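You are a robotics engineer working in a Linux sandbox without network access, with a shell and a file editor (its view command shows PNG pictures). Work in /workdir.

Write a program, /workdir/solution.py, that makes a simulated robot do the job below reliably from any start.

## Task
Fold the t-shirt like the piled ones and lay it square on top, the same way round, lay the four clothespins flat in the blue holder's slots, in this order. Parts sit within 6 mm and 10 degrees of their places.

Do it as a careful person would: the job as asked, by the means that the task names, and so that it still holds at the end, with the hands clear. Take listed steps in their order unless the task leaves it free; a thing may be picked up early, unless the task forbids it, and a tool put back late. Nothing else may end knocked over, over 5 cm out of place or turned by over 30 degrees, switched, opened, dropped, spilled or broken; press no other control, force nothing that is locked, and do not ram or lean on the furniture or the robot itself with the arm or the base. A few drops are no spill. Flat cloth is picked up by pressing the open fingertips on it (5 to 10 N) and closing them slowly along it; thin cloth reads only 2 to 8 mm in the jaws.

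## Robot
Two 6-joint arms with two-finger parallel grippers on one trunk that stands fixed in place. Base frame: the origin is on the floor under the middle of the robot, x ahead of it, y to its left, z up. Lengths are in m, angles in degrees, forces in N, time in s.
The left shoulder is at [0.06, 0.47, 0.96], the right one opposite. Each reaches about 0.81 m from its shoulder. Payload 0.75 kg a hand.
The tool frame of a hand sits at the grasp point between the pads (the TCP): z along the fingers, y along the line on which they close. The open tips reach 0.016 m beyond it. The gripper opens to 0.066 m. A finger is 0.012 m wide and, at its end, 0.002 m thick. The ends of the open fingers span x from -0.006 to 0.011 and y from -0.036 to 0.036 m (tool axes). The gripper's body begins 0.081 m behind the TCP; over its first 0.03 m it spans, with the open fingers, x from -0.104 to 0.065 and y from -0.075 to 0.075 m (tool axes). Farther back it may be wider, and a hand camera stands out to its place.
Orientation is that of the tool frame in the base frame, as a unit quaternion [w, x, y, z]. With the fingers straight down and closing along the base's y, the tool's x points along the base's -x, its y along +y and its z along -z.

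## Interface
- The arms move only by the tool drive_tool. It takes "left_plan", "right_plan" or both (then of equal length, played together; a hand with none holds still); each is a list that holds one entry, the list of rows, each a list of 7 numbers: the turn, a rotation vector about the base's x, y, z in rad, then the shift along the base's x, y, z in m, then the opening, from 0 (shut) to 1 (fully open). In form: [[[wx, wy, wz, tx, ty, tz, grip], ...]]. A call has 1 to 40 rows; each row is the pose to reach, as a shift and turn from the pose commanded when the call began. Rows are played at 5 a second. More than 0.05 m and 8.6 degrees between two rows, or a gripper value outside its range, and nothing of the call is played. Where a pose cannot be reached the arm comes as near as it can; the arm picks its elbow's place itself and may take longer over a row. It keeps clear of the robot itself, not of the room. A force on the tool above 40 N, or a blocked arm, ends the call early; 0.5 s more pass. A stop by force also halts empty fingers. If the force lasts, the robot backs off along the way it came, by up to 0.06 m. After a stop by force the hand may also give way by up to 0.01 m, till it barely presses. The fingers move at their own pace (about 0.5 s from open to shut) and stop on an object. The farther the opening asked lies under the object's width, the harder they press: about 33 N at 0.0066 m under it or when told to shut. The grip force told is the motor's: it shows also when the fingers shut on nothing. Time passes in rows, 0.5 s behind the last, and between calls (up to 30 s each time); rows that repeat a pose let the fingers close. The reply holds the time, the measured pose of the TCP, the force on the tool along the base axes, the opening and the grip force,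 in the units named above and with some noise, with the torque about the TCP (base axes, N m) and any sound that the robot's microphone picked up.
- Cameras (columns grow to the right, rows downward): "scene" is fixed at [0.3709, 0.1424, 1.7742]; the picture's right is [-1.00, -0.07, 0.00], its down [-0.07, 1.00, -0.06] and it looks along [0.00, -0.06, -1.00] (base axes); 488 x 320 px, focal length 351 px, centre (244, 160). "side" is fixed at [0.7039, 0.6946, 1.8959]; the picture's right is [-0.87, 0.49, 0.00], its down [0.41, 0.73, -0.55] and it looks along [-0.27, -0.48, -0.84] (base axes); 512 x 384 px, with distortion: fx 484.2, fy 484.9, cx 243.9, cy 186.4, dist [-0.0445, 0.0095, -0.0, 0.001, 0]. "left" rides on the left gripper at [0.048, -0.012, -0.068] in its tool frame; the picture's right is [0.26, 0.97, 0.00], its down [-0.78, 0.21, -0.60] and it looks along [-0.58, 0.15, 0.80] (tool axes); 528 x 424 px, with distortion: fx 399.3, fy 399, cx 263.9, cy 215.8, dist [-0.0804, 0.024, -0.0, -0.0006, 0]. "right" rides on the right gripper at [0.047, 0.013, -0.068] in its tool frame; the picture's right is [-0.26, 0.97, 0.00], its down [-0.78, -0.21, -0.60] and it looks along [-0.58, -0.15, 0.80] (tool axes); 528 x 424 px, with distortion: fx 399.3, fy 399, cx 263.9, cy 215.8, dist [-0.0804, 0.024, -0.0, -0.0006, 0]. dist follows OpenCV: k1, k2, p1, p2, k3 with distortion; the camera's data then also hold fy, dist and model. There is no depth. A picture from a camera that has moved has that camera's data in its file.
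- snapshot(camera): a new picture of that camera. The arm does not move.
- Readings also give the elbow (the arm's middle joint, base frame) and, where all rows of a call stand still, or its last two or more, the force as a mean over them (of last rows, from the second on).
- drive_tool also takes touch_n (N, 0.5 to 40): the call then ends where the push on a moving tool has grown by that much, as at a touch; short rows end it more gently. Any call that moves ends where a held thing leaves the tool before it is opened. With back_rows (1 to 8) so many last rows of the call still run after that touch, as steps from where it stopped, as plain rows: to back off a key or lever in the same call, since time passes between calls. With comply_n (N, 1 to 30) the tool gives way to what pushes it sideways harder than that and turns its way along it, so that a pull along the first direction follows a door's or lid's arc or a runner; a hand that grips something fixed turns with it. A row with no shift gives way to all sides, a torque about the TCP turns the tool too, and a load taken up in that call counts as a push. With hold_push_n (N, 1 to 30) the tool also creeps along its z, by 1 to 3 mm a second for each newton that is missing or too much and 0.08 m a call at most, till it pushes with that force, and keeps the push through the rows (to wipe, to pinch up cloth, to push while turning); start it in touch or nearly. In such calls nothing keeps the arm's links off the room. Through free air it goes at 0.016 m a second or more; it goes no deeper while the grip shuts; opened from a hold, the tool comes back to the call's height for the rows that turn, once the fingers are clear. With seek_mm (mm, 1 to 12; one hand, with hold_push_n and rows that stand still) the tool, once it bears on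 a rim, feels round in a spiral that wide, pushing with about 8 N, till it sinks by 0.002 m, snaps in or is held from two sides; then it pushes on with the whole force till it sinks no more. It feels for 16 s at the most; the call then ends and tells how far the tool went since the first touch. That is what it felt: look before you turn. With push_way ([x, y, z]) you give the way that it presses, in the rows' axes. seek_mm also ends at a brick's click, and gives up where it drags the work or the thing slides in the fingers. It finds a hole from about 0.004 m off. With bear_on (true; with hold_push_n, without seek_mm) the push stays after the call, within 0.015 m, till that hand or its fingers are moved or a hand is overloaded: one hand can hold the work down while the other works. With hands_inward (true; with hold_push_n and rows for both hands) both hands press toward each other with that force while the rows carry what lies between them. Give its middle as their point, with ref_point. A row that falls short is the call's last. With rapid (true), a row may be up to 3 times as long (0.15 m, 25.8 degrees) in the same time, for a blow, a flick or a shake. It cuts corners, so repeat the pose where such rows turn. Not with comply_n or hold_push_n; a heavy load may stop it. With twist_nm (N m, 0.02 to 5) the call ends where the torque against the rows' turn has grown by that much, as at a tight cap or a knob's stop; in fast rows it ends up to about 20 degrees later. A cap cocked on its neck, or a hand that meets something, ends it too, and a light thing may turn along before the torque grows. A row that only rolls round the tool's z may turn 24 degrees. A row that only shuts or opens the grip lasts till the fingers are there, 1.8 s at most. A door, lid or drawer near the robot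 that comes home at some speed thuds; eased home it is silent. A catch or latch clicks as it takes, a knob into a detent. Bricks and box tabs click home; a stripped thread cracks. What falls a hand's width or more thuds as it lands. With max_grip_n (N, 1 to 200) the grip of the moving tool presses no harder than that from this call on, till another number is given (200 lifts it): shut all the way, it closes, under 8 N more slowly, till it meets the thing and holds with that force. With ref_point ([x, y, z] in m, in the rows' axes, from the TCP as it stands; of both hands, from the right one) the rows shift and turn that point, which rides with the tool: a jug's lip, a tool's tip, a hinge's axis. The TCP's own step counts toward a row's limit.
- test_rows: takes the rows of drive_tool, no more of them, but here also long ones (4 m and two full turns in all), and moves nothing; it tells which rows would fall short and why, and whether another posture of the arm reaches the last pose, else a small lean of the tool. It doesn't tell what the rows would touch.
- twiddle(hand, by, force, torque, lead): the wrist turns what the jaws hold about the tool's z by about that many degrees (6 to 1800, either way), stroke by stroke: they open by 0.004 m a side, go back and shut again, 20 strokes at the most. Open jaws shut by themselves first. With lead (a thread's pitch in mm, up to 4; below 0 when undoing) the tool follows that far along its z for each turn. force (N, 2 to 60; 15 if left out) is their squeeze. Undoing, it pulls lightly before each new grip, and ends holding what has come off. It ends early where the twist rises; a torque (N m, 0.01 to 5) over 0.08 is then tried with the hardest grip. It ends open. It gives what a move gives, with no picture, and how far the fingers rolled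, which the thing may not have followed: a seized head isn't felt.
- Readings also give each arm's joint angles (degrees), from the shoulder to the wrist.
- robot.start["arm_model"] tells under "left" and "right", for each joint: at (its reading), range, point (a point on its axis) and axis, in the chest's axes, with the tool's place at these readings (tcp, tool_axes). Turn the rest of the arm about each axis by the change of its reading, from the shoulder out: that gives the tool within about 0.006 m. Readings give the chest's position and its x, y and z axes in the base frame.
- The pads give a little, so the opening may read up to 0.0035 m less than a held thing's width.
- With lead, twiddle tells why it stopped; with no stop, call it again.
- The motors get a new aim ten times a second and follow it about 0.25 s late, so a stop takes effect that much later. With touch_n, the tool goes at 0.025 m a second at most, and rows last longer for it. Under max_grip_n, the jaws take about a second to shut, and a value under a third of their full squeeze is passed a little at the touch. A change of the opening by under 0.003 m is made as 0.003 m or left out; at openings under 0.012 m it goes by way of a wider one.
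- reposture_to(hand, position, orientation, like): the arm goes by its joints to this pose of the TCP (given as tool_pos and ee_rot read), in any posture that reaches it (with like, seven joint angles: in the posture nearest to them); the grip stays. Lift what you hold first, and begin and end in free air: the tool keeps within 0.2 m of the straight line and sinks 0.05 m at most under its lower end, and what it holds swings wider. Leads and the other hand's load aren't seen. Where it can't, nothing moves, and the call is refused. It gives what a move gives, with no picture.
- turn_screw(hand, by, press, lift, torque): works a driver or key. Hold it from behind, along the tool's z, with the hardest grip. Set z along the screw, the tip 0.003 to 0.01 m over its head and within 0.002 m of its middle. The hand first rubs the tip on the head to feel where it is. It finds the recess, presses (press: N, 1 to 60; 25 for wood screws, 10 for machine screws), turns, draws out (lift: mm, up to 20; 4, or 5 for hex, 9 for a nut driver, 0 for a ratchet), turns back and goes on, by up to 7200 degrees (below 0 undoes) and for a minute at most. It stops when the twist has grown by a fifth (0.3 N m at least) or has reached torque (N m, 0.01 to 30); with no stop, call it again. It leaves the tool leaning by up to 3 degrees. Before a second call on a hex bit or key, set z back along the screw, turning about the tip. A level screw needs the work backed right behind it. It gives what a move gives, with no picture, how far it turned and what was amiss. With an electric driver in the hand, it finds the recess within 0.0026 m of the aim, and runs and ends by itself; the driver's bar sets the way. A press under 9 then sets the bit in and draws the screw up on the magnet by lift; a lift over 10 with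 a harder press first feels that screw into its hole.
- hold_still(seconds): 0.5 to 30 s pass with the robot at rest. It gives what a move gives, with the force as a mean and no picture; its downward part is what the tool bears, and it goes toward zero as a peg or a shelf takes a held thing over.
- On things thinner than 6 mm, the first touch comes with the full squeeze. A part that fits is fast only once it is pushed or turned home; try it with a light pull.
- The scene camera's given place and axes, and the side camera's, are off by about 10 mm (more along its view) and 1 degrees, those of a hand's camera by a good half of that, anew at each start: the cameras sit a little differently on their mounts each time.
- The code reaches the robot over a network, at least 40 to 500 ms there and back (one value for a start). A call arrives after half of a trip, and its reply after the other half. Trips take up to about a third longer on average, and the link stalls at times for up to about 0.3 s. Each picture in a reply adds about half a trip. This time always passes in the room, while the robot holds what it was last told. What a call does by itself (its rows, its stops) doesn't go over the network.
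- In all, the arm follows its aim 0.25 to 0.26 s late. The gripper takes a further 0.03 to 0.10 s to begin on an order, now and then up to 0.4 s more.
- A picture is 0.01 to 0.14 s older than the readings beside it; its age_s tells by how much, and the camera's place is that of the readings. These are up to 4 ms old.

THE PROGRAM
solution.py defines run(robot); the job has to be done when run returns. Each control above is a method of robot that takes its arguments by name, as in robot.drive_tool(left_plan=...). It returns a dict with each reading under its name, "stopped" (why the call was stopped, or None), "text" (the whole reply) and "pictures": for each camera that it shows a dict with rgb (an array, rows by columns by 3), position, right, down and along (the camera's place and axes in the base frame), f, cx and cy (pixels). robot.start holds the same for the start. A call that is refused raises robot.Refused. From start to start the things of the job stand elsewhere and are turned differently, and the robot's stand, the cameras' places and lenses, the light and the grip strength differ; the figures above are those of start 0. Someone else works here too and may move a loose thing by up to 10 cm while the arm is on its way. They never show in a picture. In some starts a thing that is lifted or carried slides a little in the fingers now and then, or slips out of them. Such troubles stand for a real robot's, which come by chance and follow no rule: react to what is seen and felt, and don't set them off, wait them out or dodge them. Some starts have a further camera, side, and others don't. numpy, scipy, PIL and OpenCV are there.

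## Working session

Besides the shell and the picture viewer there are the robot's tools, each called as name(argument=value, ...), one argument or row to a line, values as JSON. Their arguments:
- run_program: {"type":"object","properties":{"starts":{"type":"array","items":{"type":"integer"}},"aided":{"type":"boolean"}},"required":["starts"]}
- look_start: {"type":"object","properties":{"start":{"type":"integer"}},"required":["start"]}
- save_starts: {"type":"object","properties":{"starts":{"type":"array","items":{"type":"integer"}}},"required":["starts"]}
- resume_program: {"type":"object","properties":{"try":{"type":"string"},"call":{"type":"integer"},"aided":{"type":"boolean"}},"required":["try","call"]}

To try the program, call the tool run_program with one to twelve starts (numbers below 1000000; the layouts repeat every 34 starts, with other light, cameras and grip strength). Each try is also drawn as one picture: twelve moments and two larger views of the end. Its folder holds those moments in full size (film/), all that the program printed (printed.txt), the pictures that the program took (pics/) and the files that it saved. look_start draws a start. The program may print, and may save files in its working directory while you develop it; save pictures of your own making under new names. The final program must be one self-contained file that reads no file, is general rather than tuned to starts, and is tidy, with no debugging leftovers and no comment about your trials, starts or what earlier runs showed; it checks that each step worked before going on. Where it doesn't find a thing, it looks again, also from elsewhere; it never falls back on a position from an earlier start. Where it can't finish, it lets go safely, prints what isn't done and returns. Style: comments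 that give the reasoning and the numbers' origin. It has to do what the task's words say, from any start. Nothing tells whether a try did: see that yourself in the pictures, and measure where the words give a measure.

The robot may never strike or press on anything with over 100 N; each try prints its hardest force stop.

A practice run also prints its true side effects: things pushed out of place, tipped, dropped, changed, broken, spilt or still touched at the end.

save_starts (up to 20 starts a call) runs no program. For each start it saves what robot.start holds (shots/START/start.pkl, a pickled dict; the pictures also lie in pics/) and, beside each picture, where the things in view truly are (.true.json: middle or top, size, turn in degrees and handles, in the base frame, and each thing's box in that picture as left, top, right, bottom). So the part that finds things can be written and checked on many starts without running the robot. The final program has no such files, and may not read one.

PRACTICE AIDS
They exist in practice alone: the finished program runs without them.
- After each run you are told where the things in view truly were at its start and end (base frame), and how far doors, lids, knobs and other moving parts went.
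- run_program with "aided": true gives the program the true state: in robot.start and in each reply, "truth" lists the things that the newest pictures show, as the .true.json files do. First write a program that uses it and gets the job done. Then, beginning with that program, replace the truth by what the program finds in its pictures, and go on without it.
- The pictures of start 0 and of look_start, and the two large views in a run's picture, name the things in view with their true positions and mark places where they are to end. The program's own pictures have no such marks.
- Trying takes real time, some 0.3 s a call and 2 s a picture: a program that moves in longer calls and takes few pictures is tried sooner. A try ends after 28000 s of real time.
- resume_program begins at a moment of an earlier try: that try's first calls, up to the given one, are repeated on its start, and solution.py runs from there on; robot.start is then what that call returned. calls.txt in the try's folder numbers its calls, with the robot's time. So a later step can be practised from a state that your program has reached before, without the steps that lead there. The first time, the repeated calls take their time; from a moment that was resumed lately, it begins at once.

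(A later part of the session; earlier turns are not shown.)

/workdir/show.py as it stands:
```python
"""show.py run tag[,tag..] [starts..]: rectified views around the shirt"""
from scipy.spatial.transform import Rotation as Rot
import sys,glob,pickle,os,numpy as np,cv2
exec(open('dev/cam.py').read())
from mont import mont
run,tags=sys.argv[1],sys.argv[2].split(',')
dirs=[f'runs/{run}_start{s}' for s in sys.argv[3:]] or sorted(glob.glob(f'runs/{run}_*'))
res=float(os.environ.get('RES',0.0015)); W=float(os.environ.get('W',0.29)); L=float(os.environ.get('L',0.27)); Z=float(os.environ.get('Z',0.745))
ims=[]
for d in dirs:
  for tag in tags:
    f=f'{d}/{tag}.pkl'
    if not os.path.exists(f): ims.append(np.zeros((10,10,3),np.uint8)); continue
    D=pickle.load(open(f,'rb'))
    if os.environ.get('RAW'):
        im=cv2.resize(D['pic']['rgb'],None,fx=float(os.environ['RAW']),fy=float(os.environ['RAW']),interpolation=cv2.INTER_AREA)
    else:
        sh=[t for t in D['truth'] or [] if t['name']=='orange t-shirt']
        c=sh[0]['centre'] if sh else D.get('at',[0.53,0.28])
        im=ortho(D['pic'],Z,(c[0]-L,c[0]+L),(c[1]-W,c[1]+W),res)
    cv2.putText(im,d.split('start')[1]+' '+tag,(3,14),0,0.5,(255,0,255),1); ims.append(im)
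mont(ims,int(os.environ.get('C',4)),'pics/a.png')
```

View /workdir/pics/f0.png

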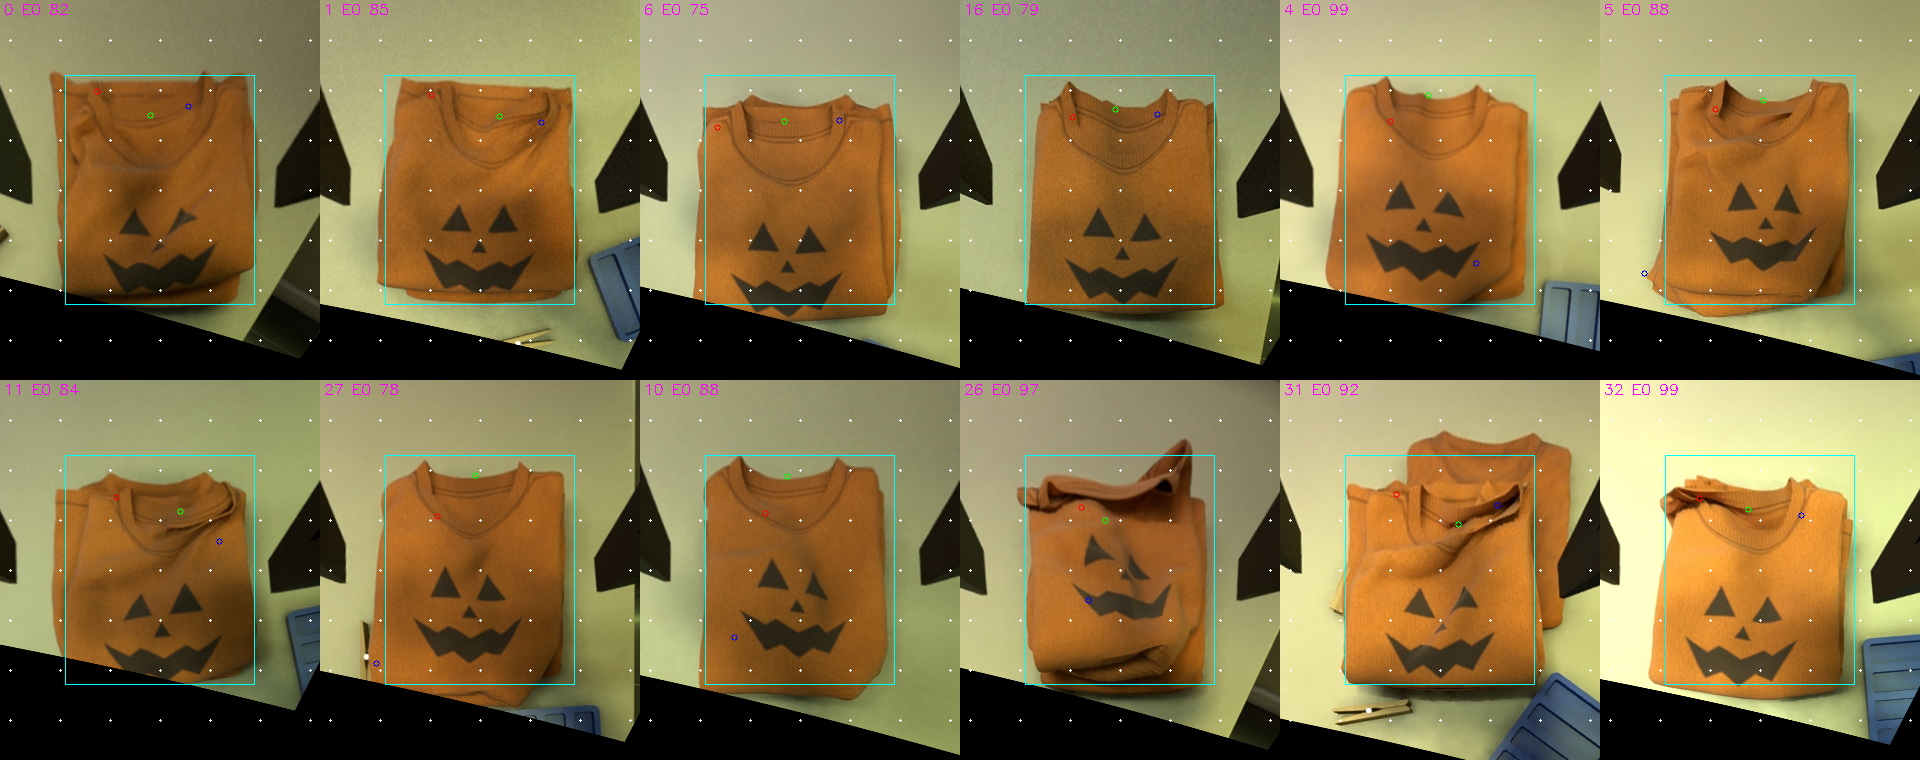

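View /workdir/pics/t0.png

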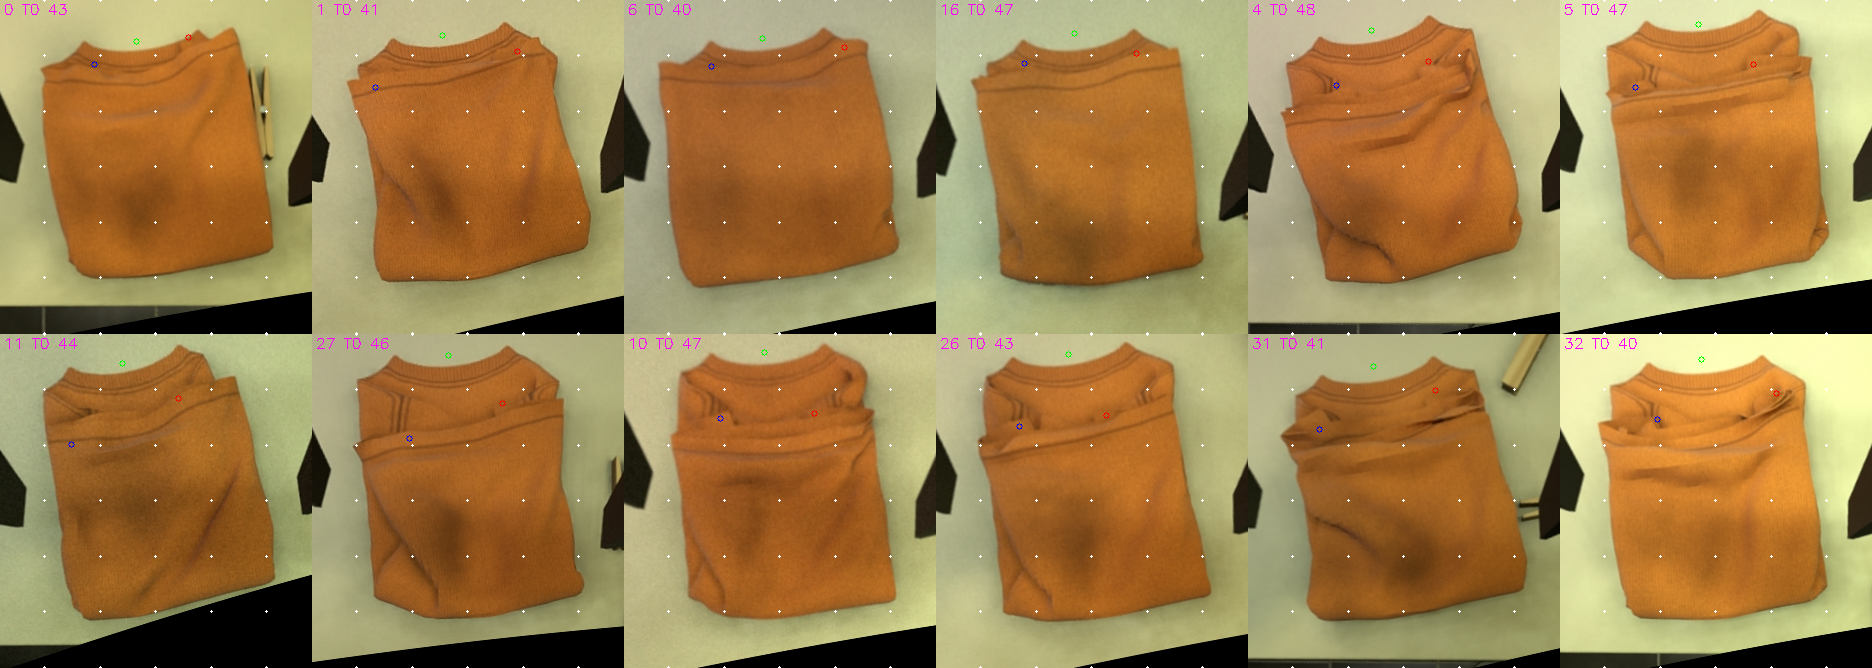

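View /workdir/runs/032_start11/film.png

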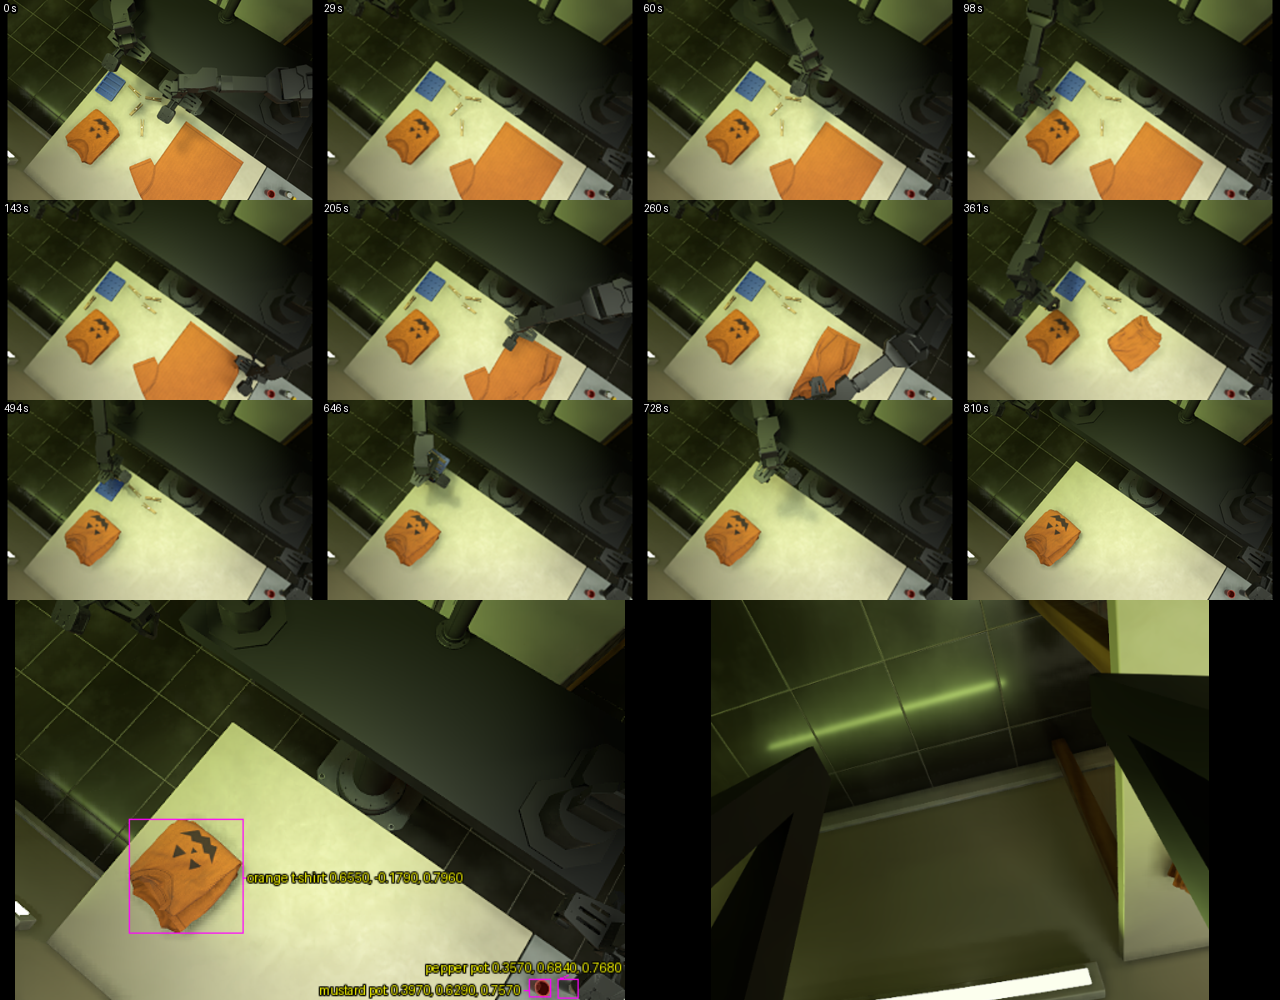

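```bash
cd /workdir; sed -n '/== P/,$p' runs/032_start11/log.txt | cut -c1-260; cat dev/f8_pins.py
```

```text
== P
  pic P0 right
holder (-0.7, -0.6, 0.1) 4 [] true []
  pic P1 right
pick [ 0.561 -0.309] (-1.6, 0) 0.0136
  pic P2 right
holder (-1.1, -0.5, 0.1) 3 [] true [(-2.5, -47.9, -1.0, 14, 0)]
  pic P3 right
pick [ 0.374 -0.163] (-0.5, 0) 0.0138
  pic P4 right
holder (-1.4, -1.0, 0.0) 2 [] true [(0.3, -13.0, 0.0, 14, 0), (-2.5, -46.9, -1.0, 14, 0)]
  pic P5 right
pick [ 0.351 -0.061] (1.7, 0) 0.0136
  pic P6 right
holder (-1.2, -0.7, 1.0) 1 [] true [(-1.5, 15.1, -1.0, 14, 0), (0.5, -14.0, 1.0, 14, 0), (-1.7, -48.0, 0.0, 14, 0)]
  pic P7 right
pick [ 0.402 -0.047] (3.6, -1) 0.0139
  pic P8 right
  pic P9 right
  pic P10 right
  pic P11 right
  pic P12 right
  pic P13 right
  pic P14 right
  pic P15 right
  pic P16 right
  pic P17 right
  pic P18 right
  pic P19 right
  pic P20 right
  pic P21 right
  pic P22 right
  pic P23 right
  pic P24 right
  pic P25 right
  pic P26 right
  pic P27 right
  pic P28 right
  pic P29 right
  pic P30 right
  pic P31 right
  pic P32 right
  pic P33 right
  pic P34 right
  pic P35 right
  pic P36 right
  pic P37 right
  pic P38 right
  pic P39 right
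  pic P40 right
  pic P41 right
  pic P42 right
  pic P43 right
  pic P44 right
  pic P45 right
  pic P46 right
# ---------------------------------------------------------------- pins

PIN_GRIP = 0.008                       # fingertips over a pin's underside: they hold its upper half
PIN_OPENING = 0.03                     # 7 mm to spare on either side of a pin
PIN_FORCE = 15                         # half the full squeeze: ample for a few grams, and a pin's jaws stay shut
OVER_RIBS = HOLDER_TOP + 0.003         # fingertips that open lower than this wedge in the slot


class Pins:
    """The right arm's work on the clothespins."""

    def __init__(self, right, scene):
        self.right, self.scene = right, scene
        self.missed = []               # where a pick has failed

    def off_holder(self, pin):
        return signed_distance(self.scene.holder.local([pin.origin]), HOLDER)[0]

    def trouble(self, pin):
        """Pins near the holder go first, and pins that could not be picked last."""
        return self.off_holder(pin) + sum(apart(pin.origin, other.origin) < 0.018 for other in self.missed)

    def look(self, place, height=0.0):
        """A close picture of a pin or a slot. Both are seen the same way, so that the errors cancel."""
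        self.right.rise(0.12)
        return self.right.view(place(0, 0, height), 0.23, self.right.easy_yaw(place.origin, place.yaw))

    def note_loose(self, picture, near):
        """Bring the list of loose pins up to date with a picture."""
        seen = [pin for pin in find_pins(picture, near, 0.14) if self.off_holder(pin) > 0.005]
        self.scene.loose = seen + [pin for pin in self.scene.loose if not nearest(seen, pin.origin, 0.018) and apart(pin.origin, near) > 0.018]

    def search(self, count):
        """Look over the table till this many loose pins are known."""
        for pictures in scan(self.right, self.scene.shirt):
            self.scene.holder = find_holder(pictures) or self.scene.holder
            self.scene.loose = [pin for pin in pins_in(pictures) if self.off_holder(pin) > 0.005]
            if len(self.scene.loose) >= count:
                return

    def holds(self):
        return 0.007 < self.right.gap < 0.021

    def pick(self, pin, height=0.0):
        """Lift the pin at or near a frame. Returns how it lies in the hand, or None if it was not got."""
        right = self.right
        for _ in range(3):
            picture = self.look(pin, height)
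            self.note_loose(picture, pin.origin)
            seen = nearest(find_pins(picture, pin.origin, 0.08, height), pin.origin, 0.025)
            if not seen:
                return None
            shift, pin = apart(seen.origin, pin.origin), seen
            if shift < 0.012:
                break
        yaw = right.easy_yaw(pin.origin, pin.yaw)
        tip, R = right.reaching(pin(0, 0, height + PIN_GRIP), tool_axes(yaw))
        right.move([(tip + UP * 0.05, R)], PIN_OPENING / FULL_GAP)
        right.lower(tip, R, [0.028, 0.014, 0.005, 0.0])
        if right.tip[2] < tip[2] + 0.005:                      # else a finger stands on something
            right.set_gap(0, max_grip_n=PIN_FORCE)
        ahead = (pin.origin - right.tip) @ unit(yaw)           # sideways, the jaws centre it
        lean = np.degrees(np.arctan2(right.axes[:, 2] @ unit(yaw), -right.axes[2, 2]))
        mark(self, "grip", pin)
        right.rise(0.05)
        mark(self, "lift", pin)
        if not self.holds():
            right.set_gap(PIN_OPENING)
            self.missed.append(pin)
            return None
        self.scene.loose = [other for other in self.scene.loose if apart(other.origin, pin.origin) > 0.018]
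        return ahead, lean

    def put(self, grip, place, height):
        """Lay the held pin at a frame, with the fingertips this high. True unless it slipped out on the way."""
        right, (ahead, lean) = self.right, grip
        yaw = right.easy_yaw(place.origin, place.yaw)
        tip, R = right.reaching(place(0, 0, height) - unit(yaw) * ahead, tool_axes(yaw, lean))
        # Carried low, a pin that slips does not bounce far; near the pile it has to go higher.
        clear = signed_distance(self.scene.pile.local(np.linspace(right.tip, tip, 12)), PILE).min()
        level = 0.05 if clear > 0.07 else 0.13
        right.rise(level)
        right.travel(np.r_[tip[:2], TABLE + level], R)
        right.lower(tip, R, [0.025, 0.015])
        mark(self, "hover", place)
        if not self.holds():
            right.set_gap(PIN_OPENING)
            return False
        right.lower(tip, R, [0.008, 0.003, 0.0])
        mark(self, "down", place)
        right.set_gap(0.026)
        while right.gap < 0.023 and height < 0.03:             # the fingers are caught between the ribs
            height += 0.003
            right.set_gap(0.017)
            right.move([(np.r_[tip[:2], TABLE + height], R)])
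            right.set_gap(0.026)
        right.move([(right.tip + UP * up, R) for up in (0.015, 0.05)], pace=0.5)
        return True

    def clear_away(self, areas):
        """Move the pins that lie in some areas to free table near the holder."""
        def clearance(pin, polygons, half=0.042):
            ends = np.array([pin(u, 0)[:2] for u in (-half, 0, half)])
            return min(signed_distance(ends, polygon).min() for polygon in polygons)

        def outline(frame, polygon):
            return hull([frame(u, v) for u, v in polygon])

        # Whatever lies between things that stand on the table is table too.
        things = [(self.scene.shirt, SHIRT), (self.scene.holder, HOLDER), (self.scene.pile, PILE)]
        table = hull([frame(u, v) for frame, polygon in things + [(pin, PIN) for pin in self.scene.loose] for u, v in polygon])
        for _ in range(8):
            pin = min(self.scene.loose, key=lambda pin: clearance(pin, areas), default=None)
            if not pin or clearance(pin, areas) > 0.0:
                return
            taken = [outline(*thing) for thing in things] + [outline(other, PIN) for other in self.scene.loose if other is not pin]
            spots = [frame_at(point, yaw) for point in self.scene.holder.grid(0.24, 0.012).reshape(-1, 3) for yaw in (0, 90)
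                     if point[0] > 0.26 and signed_distance(point[None, :2], table)[0] < 0]
            spots = [spot for spot in spots if clearance(spot, taken, 0.03) > 0.026]       # room for the fingers
            spot = max(spots, key=lambda spot: min(clearance(spot, areas), 0.05) - apart(spot.origin, pin.origin) / 20,
                       default=pin)
            if clearance(spot, areas) < clearance(pin, areas) + 0.01:
                return
            grip = self.pick(pin)
            if grip and self.put(grip, spot, PIN_GRIP + 0.002):
                self.note_loose(self.look(spot), spot.origin)
            if len(self.scene.loose) < 4:
                self.search(4)

    def check_holder(self):
        """Look at the holder. Returns its empty slots, and the pins that lie on it but not in a slot."""
        for _ in range(4):
            picture = self.look(self.scene.holder.shifted(0, 0, 90), SLOT_FLOOR)
            seen = find_holder([picture])
            if not seen:
                self.search(4)
                continue
            shift, self.scene.holder = apart(seen.origin, self.scene.holder.origin), seen
            if shift < 0.012:
                break
        else:
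            raise Unfinished("the holder was not found")
        self.note_loose(picture, self.scene.holder.origin)
        astray = [pin for pin in find_pins(picture, self.scene.holder.origin, 0.11, SLOT_FLOOR) if self.off_holder(pin) < 0.005]
        empty = []
        for slot in slots_of(self.scene.holder):
            # A seated pin has 3 mm of play; the rest of these margins is for the measurement.
            astray = [pin for pin in astray if (abs(slot.local([pin(-0.03, 0), pin(0.03, 0)])) > [0.034, 0.0048]).any()]
            if picture.sample(picture.kinds["wood"], slot(np.linspace(-0.04, 0.04, 40)[:, None, None],
                                                          np.linspace(-0.006, 0.006, 7)[:, None], 0.014)).mean() < 0.1:
                empty.append(slot)
        return empty, astray

    def fill_holder(self):
        for _ in range(16):
            empty, astray = self.check_holder()
            mark(self, "holder", (self.scene.holder, empty, astray))
            if astray:
                # It goes to the nearest slot that holds no other pin.
                pin = astray[0]
                under = [slot for slot in slots_of(self.scene.holder) if abs(slot.local(pin.origin)[1]) < 0.012]
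                slot, grip = nearest(under + empty, pin.origin, 1.0), self.pick(pin, OVER_RIBS - PIN_GRIP)
            elif not empty:
                return
            else:
                if not self.scene.loose:
                    self.search(len(empty))
                if not self.scene.loose:
                    continue
                slot, grip = empty[0], self.pick(min(self.scene.loose, key=self.trouble))
            if grip:
                self.put(grip, slot or slots_of(self.scene.holder)[0], OVER_RIBS)
        raise Unfinished("not all clothespins lie in the holder's slots")
```

```bash
cd /workdir; sed -n '/== M/,/== Y/p' runs/032_start31/log.txt | cut -c1-200;  sed -n '/== E/,$p' runs/032_start31/log.txt | cut -c1-260
```

```text
== M
  pic M0 right
  pic M1 right
  fit (-1.9, -0.3, -0.3) [221. 183.] 0.99 [ 0.689 -0.151] 0.9
   SHORT right 0.021 [ 0.572 -0.064  0.782]  []
   SHORT right 0.045 [ 0.591 -0.072  0.84 ]  []
  pic M2 right
  pic M3 right
  fit (8.1, -2.6, 0.1) [221. 183.] 0.53 [ 0.577 -0.066] 0.9
== Y
== E
  pic E0 right
>> E [(76, 44, 57), (64, -57, 56), (-6, 55, 61), (-11, -52, 50), (46, -19, 75)] 0.26 92
  centre (-23.0, -0.6) pile (-112.1, 86.3, -0.2) believed (0.2, 1.1, -0.1) lower [(77.2, -45.4, -1.0)]
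  pic E1 right
== B
   beyond 0
   SHORT right 0.03 [ 0.707 -0.154  0.796]  []
   SHORT right 0.046 [ 0.698 -0.125  0.84 ]  []
== F
  pic F0 right
>> F [(76, 43, 57), (69, -59, 55), (-4, 52, 58), (-11, -55, 50), (62, -18, 69)] 0.27 79
  centre (-22.0, -3.0) pile (2.6, 23.0, -1.2) believed (-2.2, -23.0, 0.9) lower [(76.0, -48.0, -2.0)]
  pic F1 right
== P
  pic P0 right
holder (-0.4, -0.8, -0.1) 4 [] true []
  pic P1 right
pick [ 0.366 -0.067] (-0.3, 1) 0.0138
  pic P2 right
holder (-0.9, -1.4, -0.6) 3 [] true [(-2.3, -46.2, 1.0, 14, 0)]
  pic P3 right
pick [ 0.333 -0.076] (-0.5, 0) 0.0138
  pic P4 right
holder (-0.8, -1.4, -0.4) 2 [] true [(-1.6, -14.8, -1.0, 14, 0), (-1.7, -47.0, 0.0, 14, 0)]
  pic P5 right
pick [0.444 0.014] (4.5, 9) 0.0135
  pic P6 right
holder (-0.9, -1.2, -0.3) 1 [] true [(-2.4, -15.4, -1.0, 14, 0), (1.8, 16.2, 0.0, 14, 0), (-1.7, -47.0, 0.0, 14, 0)]
  pic P7 right
  pic P8 right
   SHORT right 0.034 [0.597 0.045 0.79 ]  []
pick [0.589 0.056] None 0.0297
  pic P9 right
holder (-1.7, -0.8, -0.3) 1 [] true [(-2.4, -15.4, -1.0, 14, 0), (1.8, 16.2, 0.0, 14, 0), (-1.7, -47.0, 0.0, 14, 0)]
  pic P10 right
   SHORT right 0.027 [0.597 0.051 0.79 ]  ["rightan: row 1 (row 1: the arm can't take that pose from this posture; short by 0.017 m and 2.0 degrees)"]
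pick [0.594 0.042] None 0.0302
  pic P11 right
holder (-1.7, -0.7, -0.4) 1 [] true [(-2.4, -15.4, -1.0, 14, 0), (1.8, 16.2, 0.0, 14, 0), (-1.7, -47.0, 0.0, 14, 0)]
  pic P12 right
pick [0.596 0.048] None 0.0302
   SHORT right 0.023 [ 0.386 -0.214  0.892]  []
  pic P13 right
holder (-1.5, -0.9, -0.3) 1 [] true [(-2.4, -15.4, -1.0, 14, 0), (1.8, 16.2, 0.0, 14, 0), (-1.7, -47.0, 0.0, 14, 0)]
  pic P14 right
   SHORT right 0.02 [0.599 0.055 0.748]  ['rightan: row 1 (row 1: joint 2 at its end (1 is at the shoulder); short by 0.019 m and 1.0 degrees)']
pick [0.598 0.052] None 0.03
  pic P15 right
holder (-1.3, -1.0, -0.5) 1 [] true [(-2.4, -15.4, -1.0, 14, 0), (1.8, 16.2, 0.0, 14, 0), (-1.7, -47.0, 0.0, 14, 0)]
  pic P16 right
   SHORT right 0.021 [0.599 0.057 0.748]  ['rightan: row 1 (row 1: joint 2 at its end (1 is at the shoulder); short by 0.019 m and 1.0 degrees)']
pick [0.599 0.055] None 0.03
  pic P17 right
holder (-1.4, -0.8, -0.3) 1 [] true [(-2.4, -15.4, -1.0, 14, 0), (1.8, 16.2, 0.0, 14, 0), (-1.7, -47.0, 0.0, 14, 0)]
  pic P18 right
pick [0.599 0.057] None 0.03
  pic P19 right
holder (-0.9, -0.7, -0.4) 1 [] true [(-2.4, -15.4, -1.0, 14, 0), (1.8, 16.2, 0.0, 14, 0), (-1.7, -47.0, 0.0, 14, 0)]
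  pic P20 right
   SHORT right 0.024 [0.599 0.057 0.748]  ['rightan: row 1 (row 1: joint 2 at its end (1 is at the shoulder); short by 0.025 m and 1.0 degrees)']
pick [0.599 0.057] None 0.03
   SHORT right 0.02 [ 0.385 -0.214  0.892]  []
  pic P21 right
holder (-1.4, -0.8, -0.5) 1 [] true [(-2.4, -15.4, -1.0, 14, 0), (1.8, 16.2, 0.0, 14, 0), (-1.7, -47.0, 0.0, 14, 0)]
  pic P22 right
   SHORT right 0.022 [0.599 0.057 0.753]  ['rightan: row 1 (row 1: joint 2 at its end (1 is at the shoulder); short by 0.021 m and 1.0 degrees)']
   SHORT right 0.025 [0.599 0.057 0.748]  ['rightan: row 1 (row 1: joint 2 at its end (1 is at the shoulder); short by 0.025 m and 1.0 degrees)']
pick [0.599 0.057] None 0.029
   SHORT right 0.022 [ 0.385 -0.214  0.892]  []
  pic P23 right
holder (-1.3, -0.4, -0.4) 1 [] true [(-2.4, -15.4, -1.0, 14, 0), (1.8, 16.2, 0.0, 14, 0), (-1.7, -47.0, 0.0, 14, 0)]
  pic P24 right
   SHORT right 0.02 [0.599 0.058 0.753]  ['rightan: row 1 (row 1: joint 2 at its end (1 is at the shoulder); short by 0.023 m and 2.0 degrees)']
   SHORT right 0.025 [0.599 0.058 0.748]  ['rightan: row 1 (row 1: joint 2 at its end (1 is at the shoulder); short by 0.023 m and 1.0 degrees)']
pick [0.599 0.057] None 0.0305
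  pic P25 right
holder (-0.9, -0.8, -0.6) 1 [] true [(-2.4, -15.4, -1.0, 14, 0), (1.8, 16.2, 0.0, 14, 0), (-1.7, -47.0, 0.0, 14, 0)]
  pic P26 right
   SHORT right 0.024 [0.6   0.058 0.753]  ['rightan: row 1 (row 1: joint 2 at its end (1 is at the shoulder); short by 0.021 m and 0.0 degrees)']
   SHORT right 0.025 [0.6   0.058 0.748]  ['rightan: row 1 (row 1: joint 2 at its end (1 is at the shoulder); short by 0.027 m and 1.0 degrees)']
pick [0.599 0.058] None 0.03
  pic P27 right
holder (-1.3, -1.3, -0.7) 1 [] true [(-2.4, -15.4, -1.0, 14, 0), (1.8, 16.2, 0.0, 14, 0), (-1.7, -47.0, 0.0, 14, 0)]
  pic P28 right
   SHORT right 0.023 [0.6   0.058 0.753]  ['rightan: row 1 (row 1: joint 2 at its end (1 is at the shoulder); short by 0.023 m and 1.0 degrees)']
   SHORT right 0.024 [0.6   0.058 0.748]  ['rightan: row 1 (row 1: joint 2 at its end (1 is at the shoulder); short by 0.027 m and 1.0 degrees)']
pick [0.6   0.058] None 0.03
  pic P29 right
holder (-1.2, -0.3, -0.4) 1 [] true [(-2.4, -15.4, -1.0, 14, 0), (1.8, 16.2, 0.0, 14, 0), (-1.7, -47.0, 0.0, 14, 0)]
  pic P30 right
   SHORT right 0.021 [0.6   0.058 0.753]  ['rightan: row 1 (row 1: joint 2 at its end (1 is at the shoulder); short by 0.019 m and 0.0 degrees)']
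   SHORT right 0.024 [0.6   0.058 0.748]  ['rightan: row 1 (row 1: joint 2 at its end (1 is at the shoulder); short by 0.025 m and 1.0 degrees)']
pick [0.6   0.058] None 0.03
   SHORT right 0.02 [ 0.385 -0.214  0.892]  []
  pic P31 right
holder (-1.5, -0.7, -0.3) 1 [] true [(-2.4, -15.4, -1.0, 14, 0), (1.8, 16.2, 0.0, 14, 0), (-1.7, -47.0, 0.0, 14, 0)]
  pic P32 right
   SHORT right 0.024 [0.6   0.059 0.753]  ['rightan: row 1 (row 1: joint 2 at its end (1 is at the shoulder); short by 0.02 m and 0.0 degrees)']
   SHORT right 0.029 [0.6   0.059 0.748]  ['rightan: row 1 (row 1: joint 2 at its end (1 is at the shoulder); short by 0.026 m and 1.0 degrees)']
pick [0.6   0.058] None 0.03
   SHORT right 0.031 [ 0.32 -0.49  1.02]  []
```

```bash
cd /workdir; sed -n '/== K/,/== L/p' runs/032_start31/log.txt | cut -c1-200; grep -n "" runs/032_start11/calls.txt | sed -n '335,375p' | cut -c1-220; C=4 RAW=0.8 python3 show.py 032 P6,P7,P8,P9 11; cp pics/a.png pics/f0.png; C=4 RAW=0.8 python3 show.py 032 M0,M1,M2,M3 31
```

```text
== K
  pic K0 right
pick [ 0.505 -0.036] (1.2, 11) 0.0135
  pic K1 right
  pic K2 right
pick [0.382 0.059] (-2.1, 14) 0.0135
  pic K3 right
  pic K4 right
   SHORT right 0.024 [0.578 0.031 0.79 ]  []
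pick [0.576 0.032] None 0.0297
  pic K5 right
   SHORT right 0.023 [0.576 0.038 0.79 ]  []
pick [0.574 0.03 ] None 0.03
  pic K6 right
   SHORT right 0.02 [0.578 0.037 0.753]  []
   SHORT right 0.024 [0.578 0.037 0.748]  []
   SHORT right 0.022 [0.582 0.044 0.79 ]  []
pick [0.575 0.033] None 0.0297
   SHORT right 0.029 [0.572 0.033 0.86 ]  []
  pic K7 right
   SHORT right 0.02 [0.576 0.041 0.748]  []
   SHORT right 0.03 [0.579 0.048 0.79 ]  []
pick [0.578 0.037] None 0.0297
   SHORT right 0.022 [0.578 0.037 0.86 ]  []
  pic K8 right
   SHORT right 0.032 [0.589 0.05  0.79 ]  []
pick [0.576 0.041] None 0.03
  pic K9 right
   SHORT right 0.021 [0.591 0.058 0.79 ]  []
pick [0.582 0.048] None 0.03
   SHORT right 0.029 [ 0.32 -0.49  1.02]  []
== L
335:335 535.1 s drive_tool
336:336 536.1 s drive_tool
337:337 538.5 s drive_tool
338:338 539.3 s drive_tool
339:339 540.1 s drive_tool
340:340 540.9 s drive_tool
341:341 541.7 s drive_tool
342:342 542.5 s drive_tool
343:343 543.9 s drive_tool
344:344 545.1 s drive_tool
345:345 546.2 s drive_tool
346:346 547.6 s drive_tool
347:347 547.7 s snapshot
348:348 551.4 s drive_tool
349:349 551.5 s snapshot
350:350 553.2 s drive_tool
351:351 554.0 s drive_tool
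352:352 554.8 s drive_tool
353:353 555.6 s drive_tool
354:354 556.4 s drive_tool
355:355 558.2 s drive_tool
356:356 559.2 s drive_tool
357:357 561.6 s drive_tool
358:358 562.4 s drive_tool
359:359 563.2 s drive_tool
360:360 564.0 s drive_tool
361:361 564.8 s drive_tool
362:362 565.6 s drive_tool
363:363 571.4 s drive_tool
364:364 572.5 s drive_tool
365:365 573.4 s drive_tool
366:366 579.2 s drive_tool
367:367 580.2 s drive_tool
368:368 581.0 s drive_tool
369:369 586.8 s drive_tool
370:370 587.8 s drive_tool
371:371 588.6 s drive_tool
372:372 594.4 s drive_tool
373:373 595.4 s drive_tool
374:374 596.2 s drive_tool
375:375 602.0 s drive_tool
```

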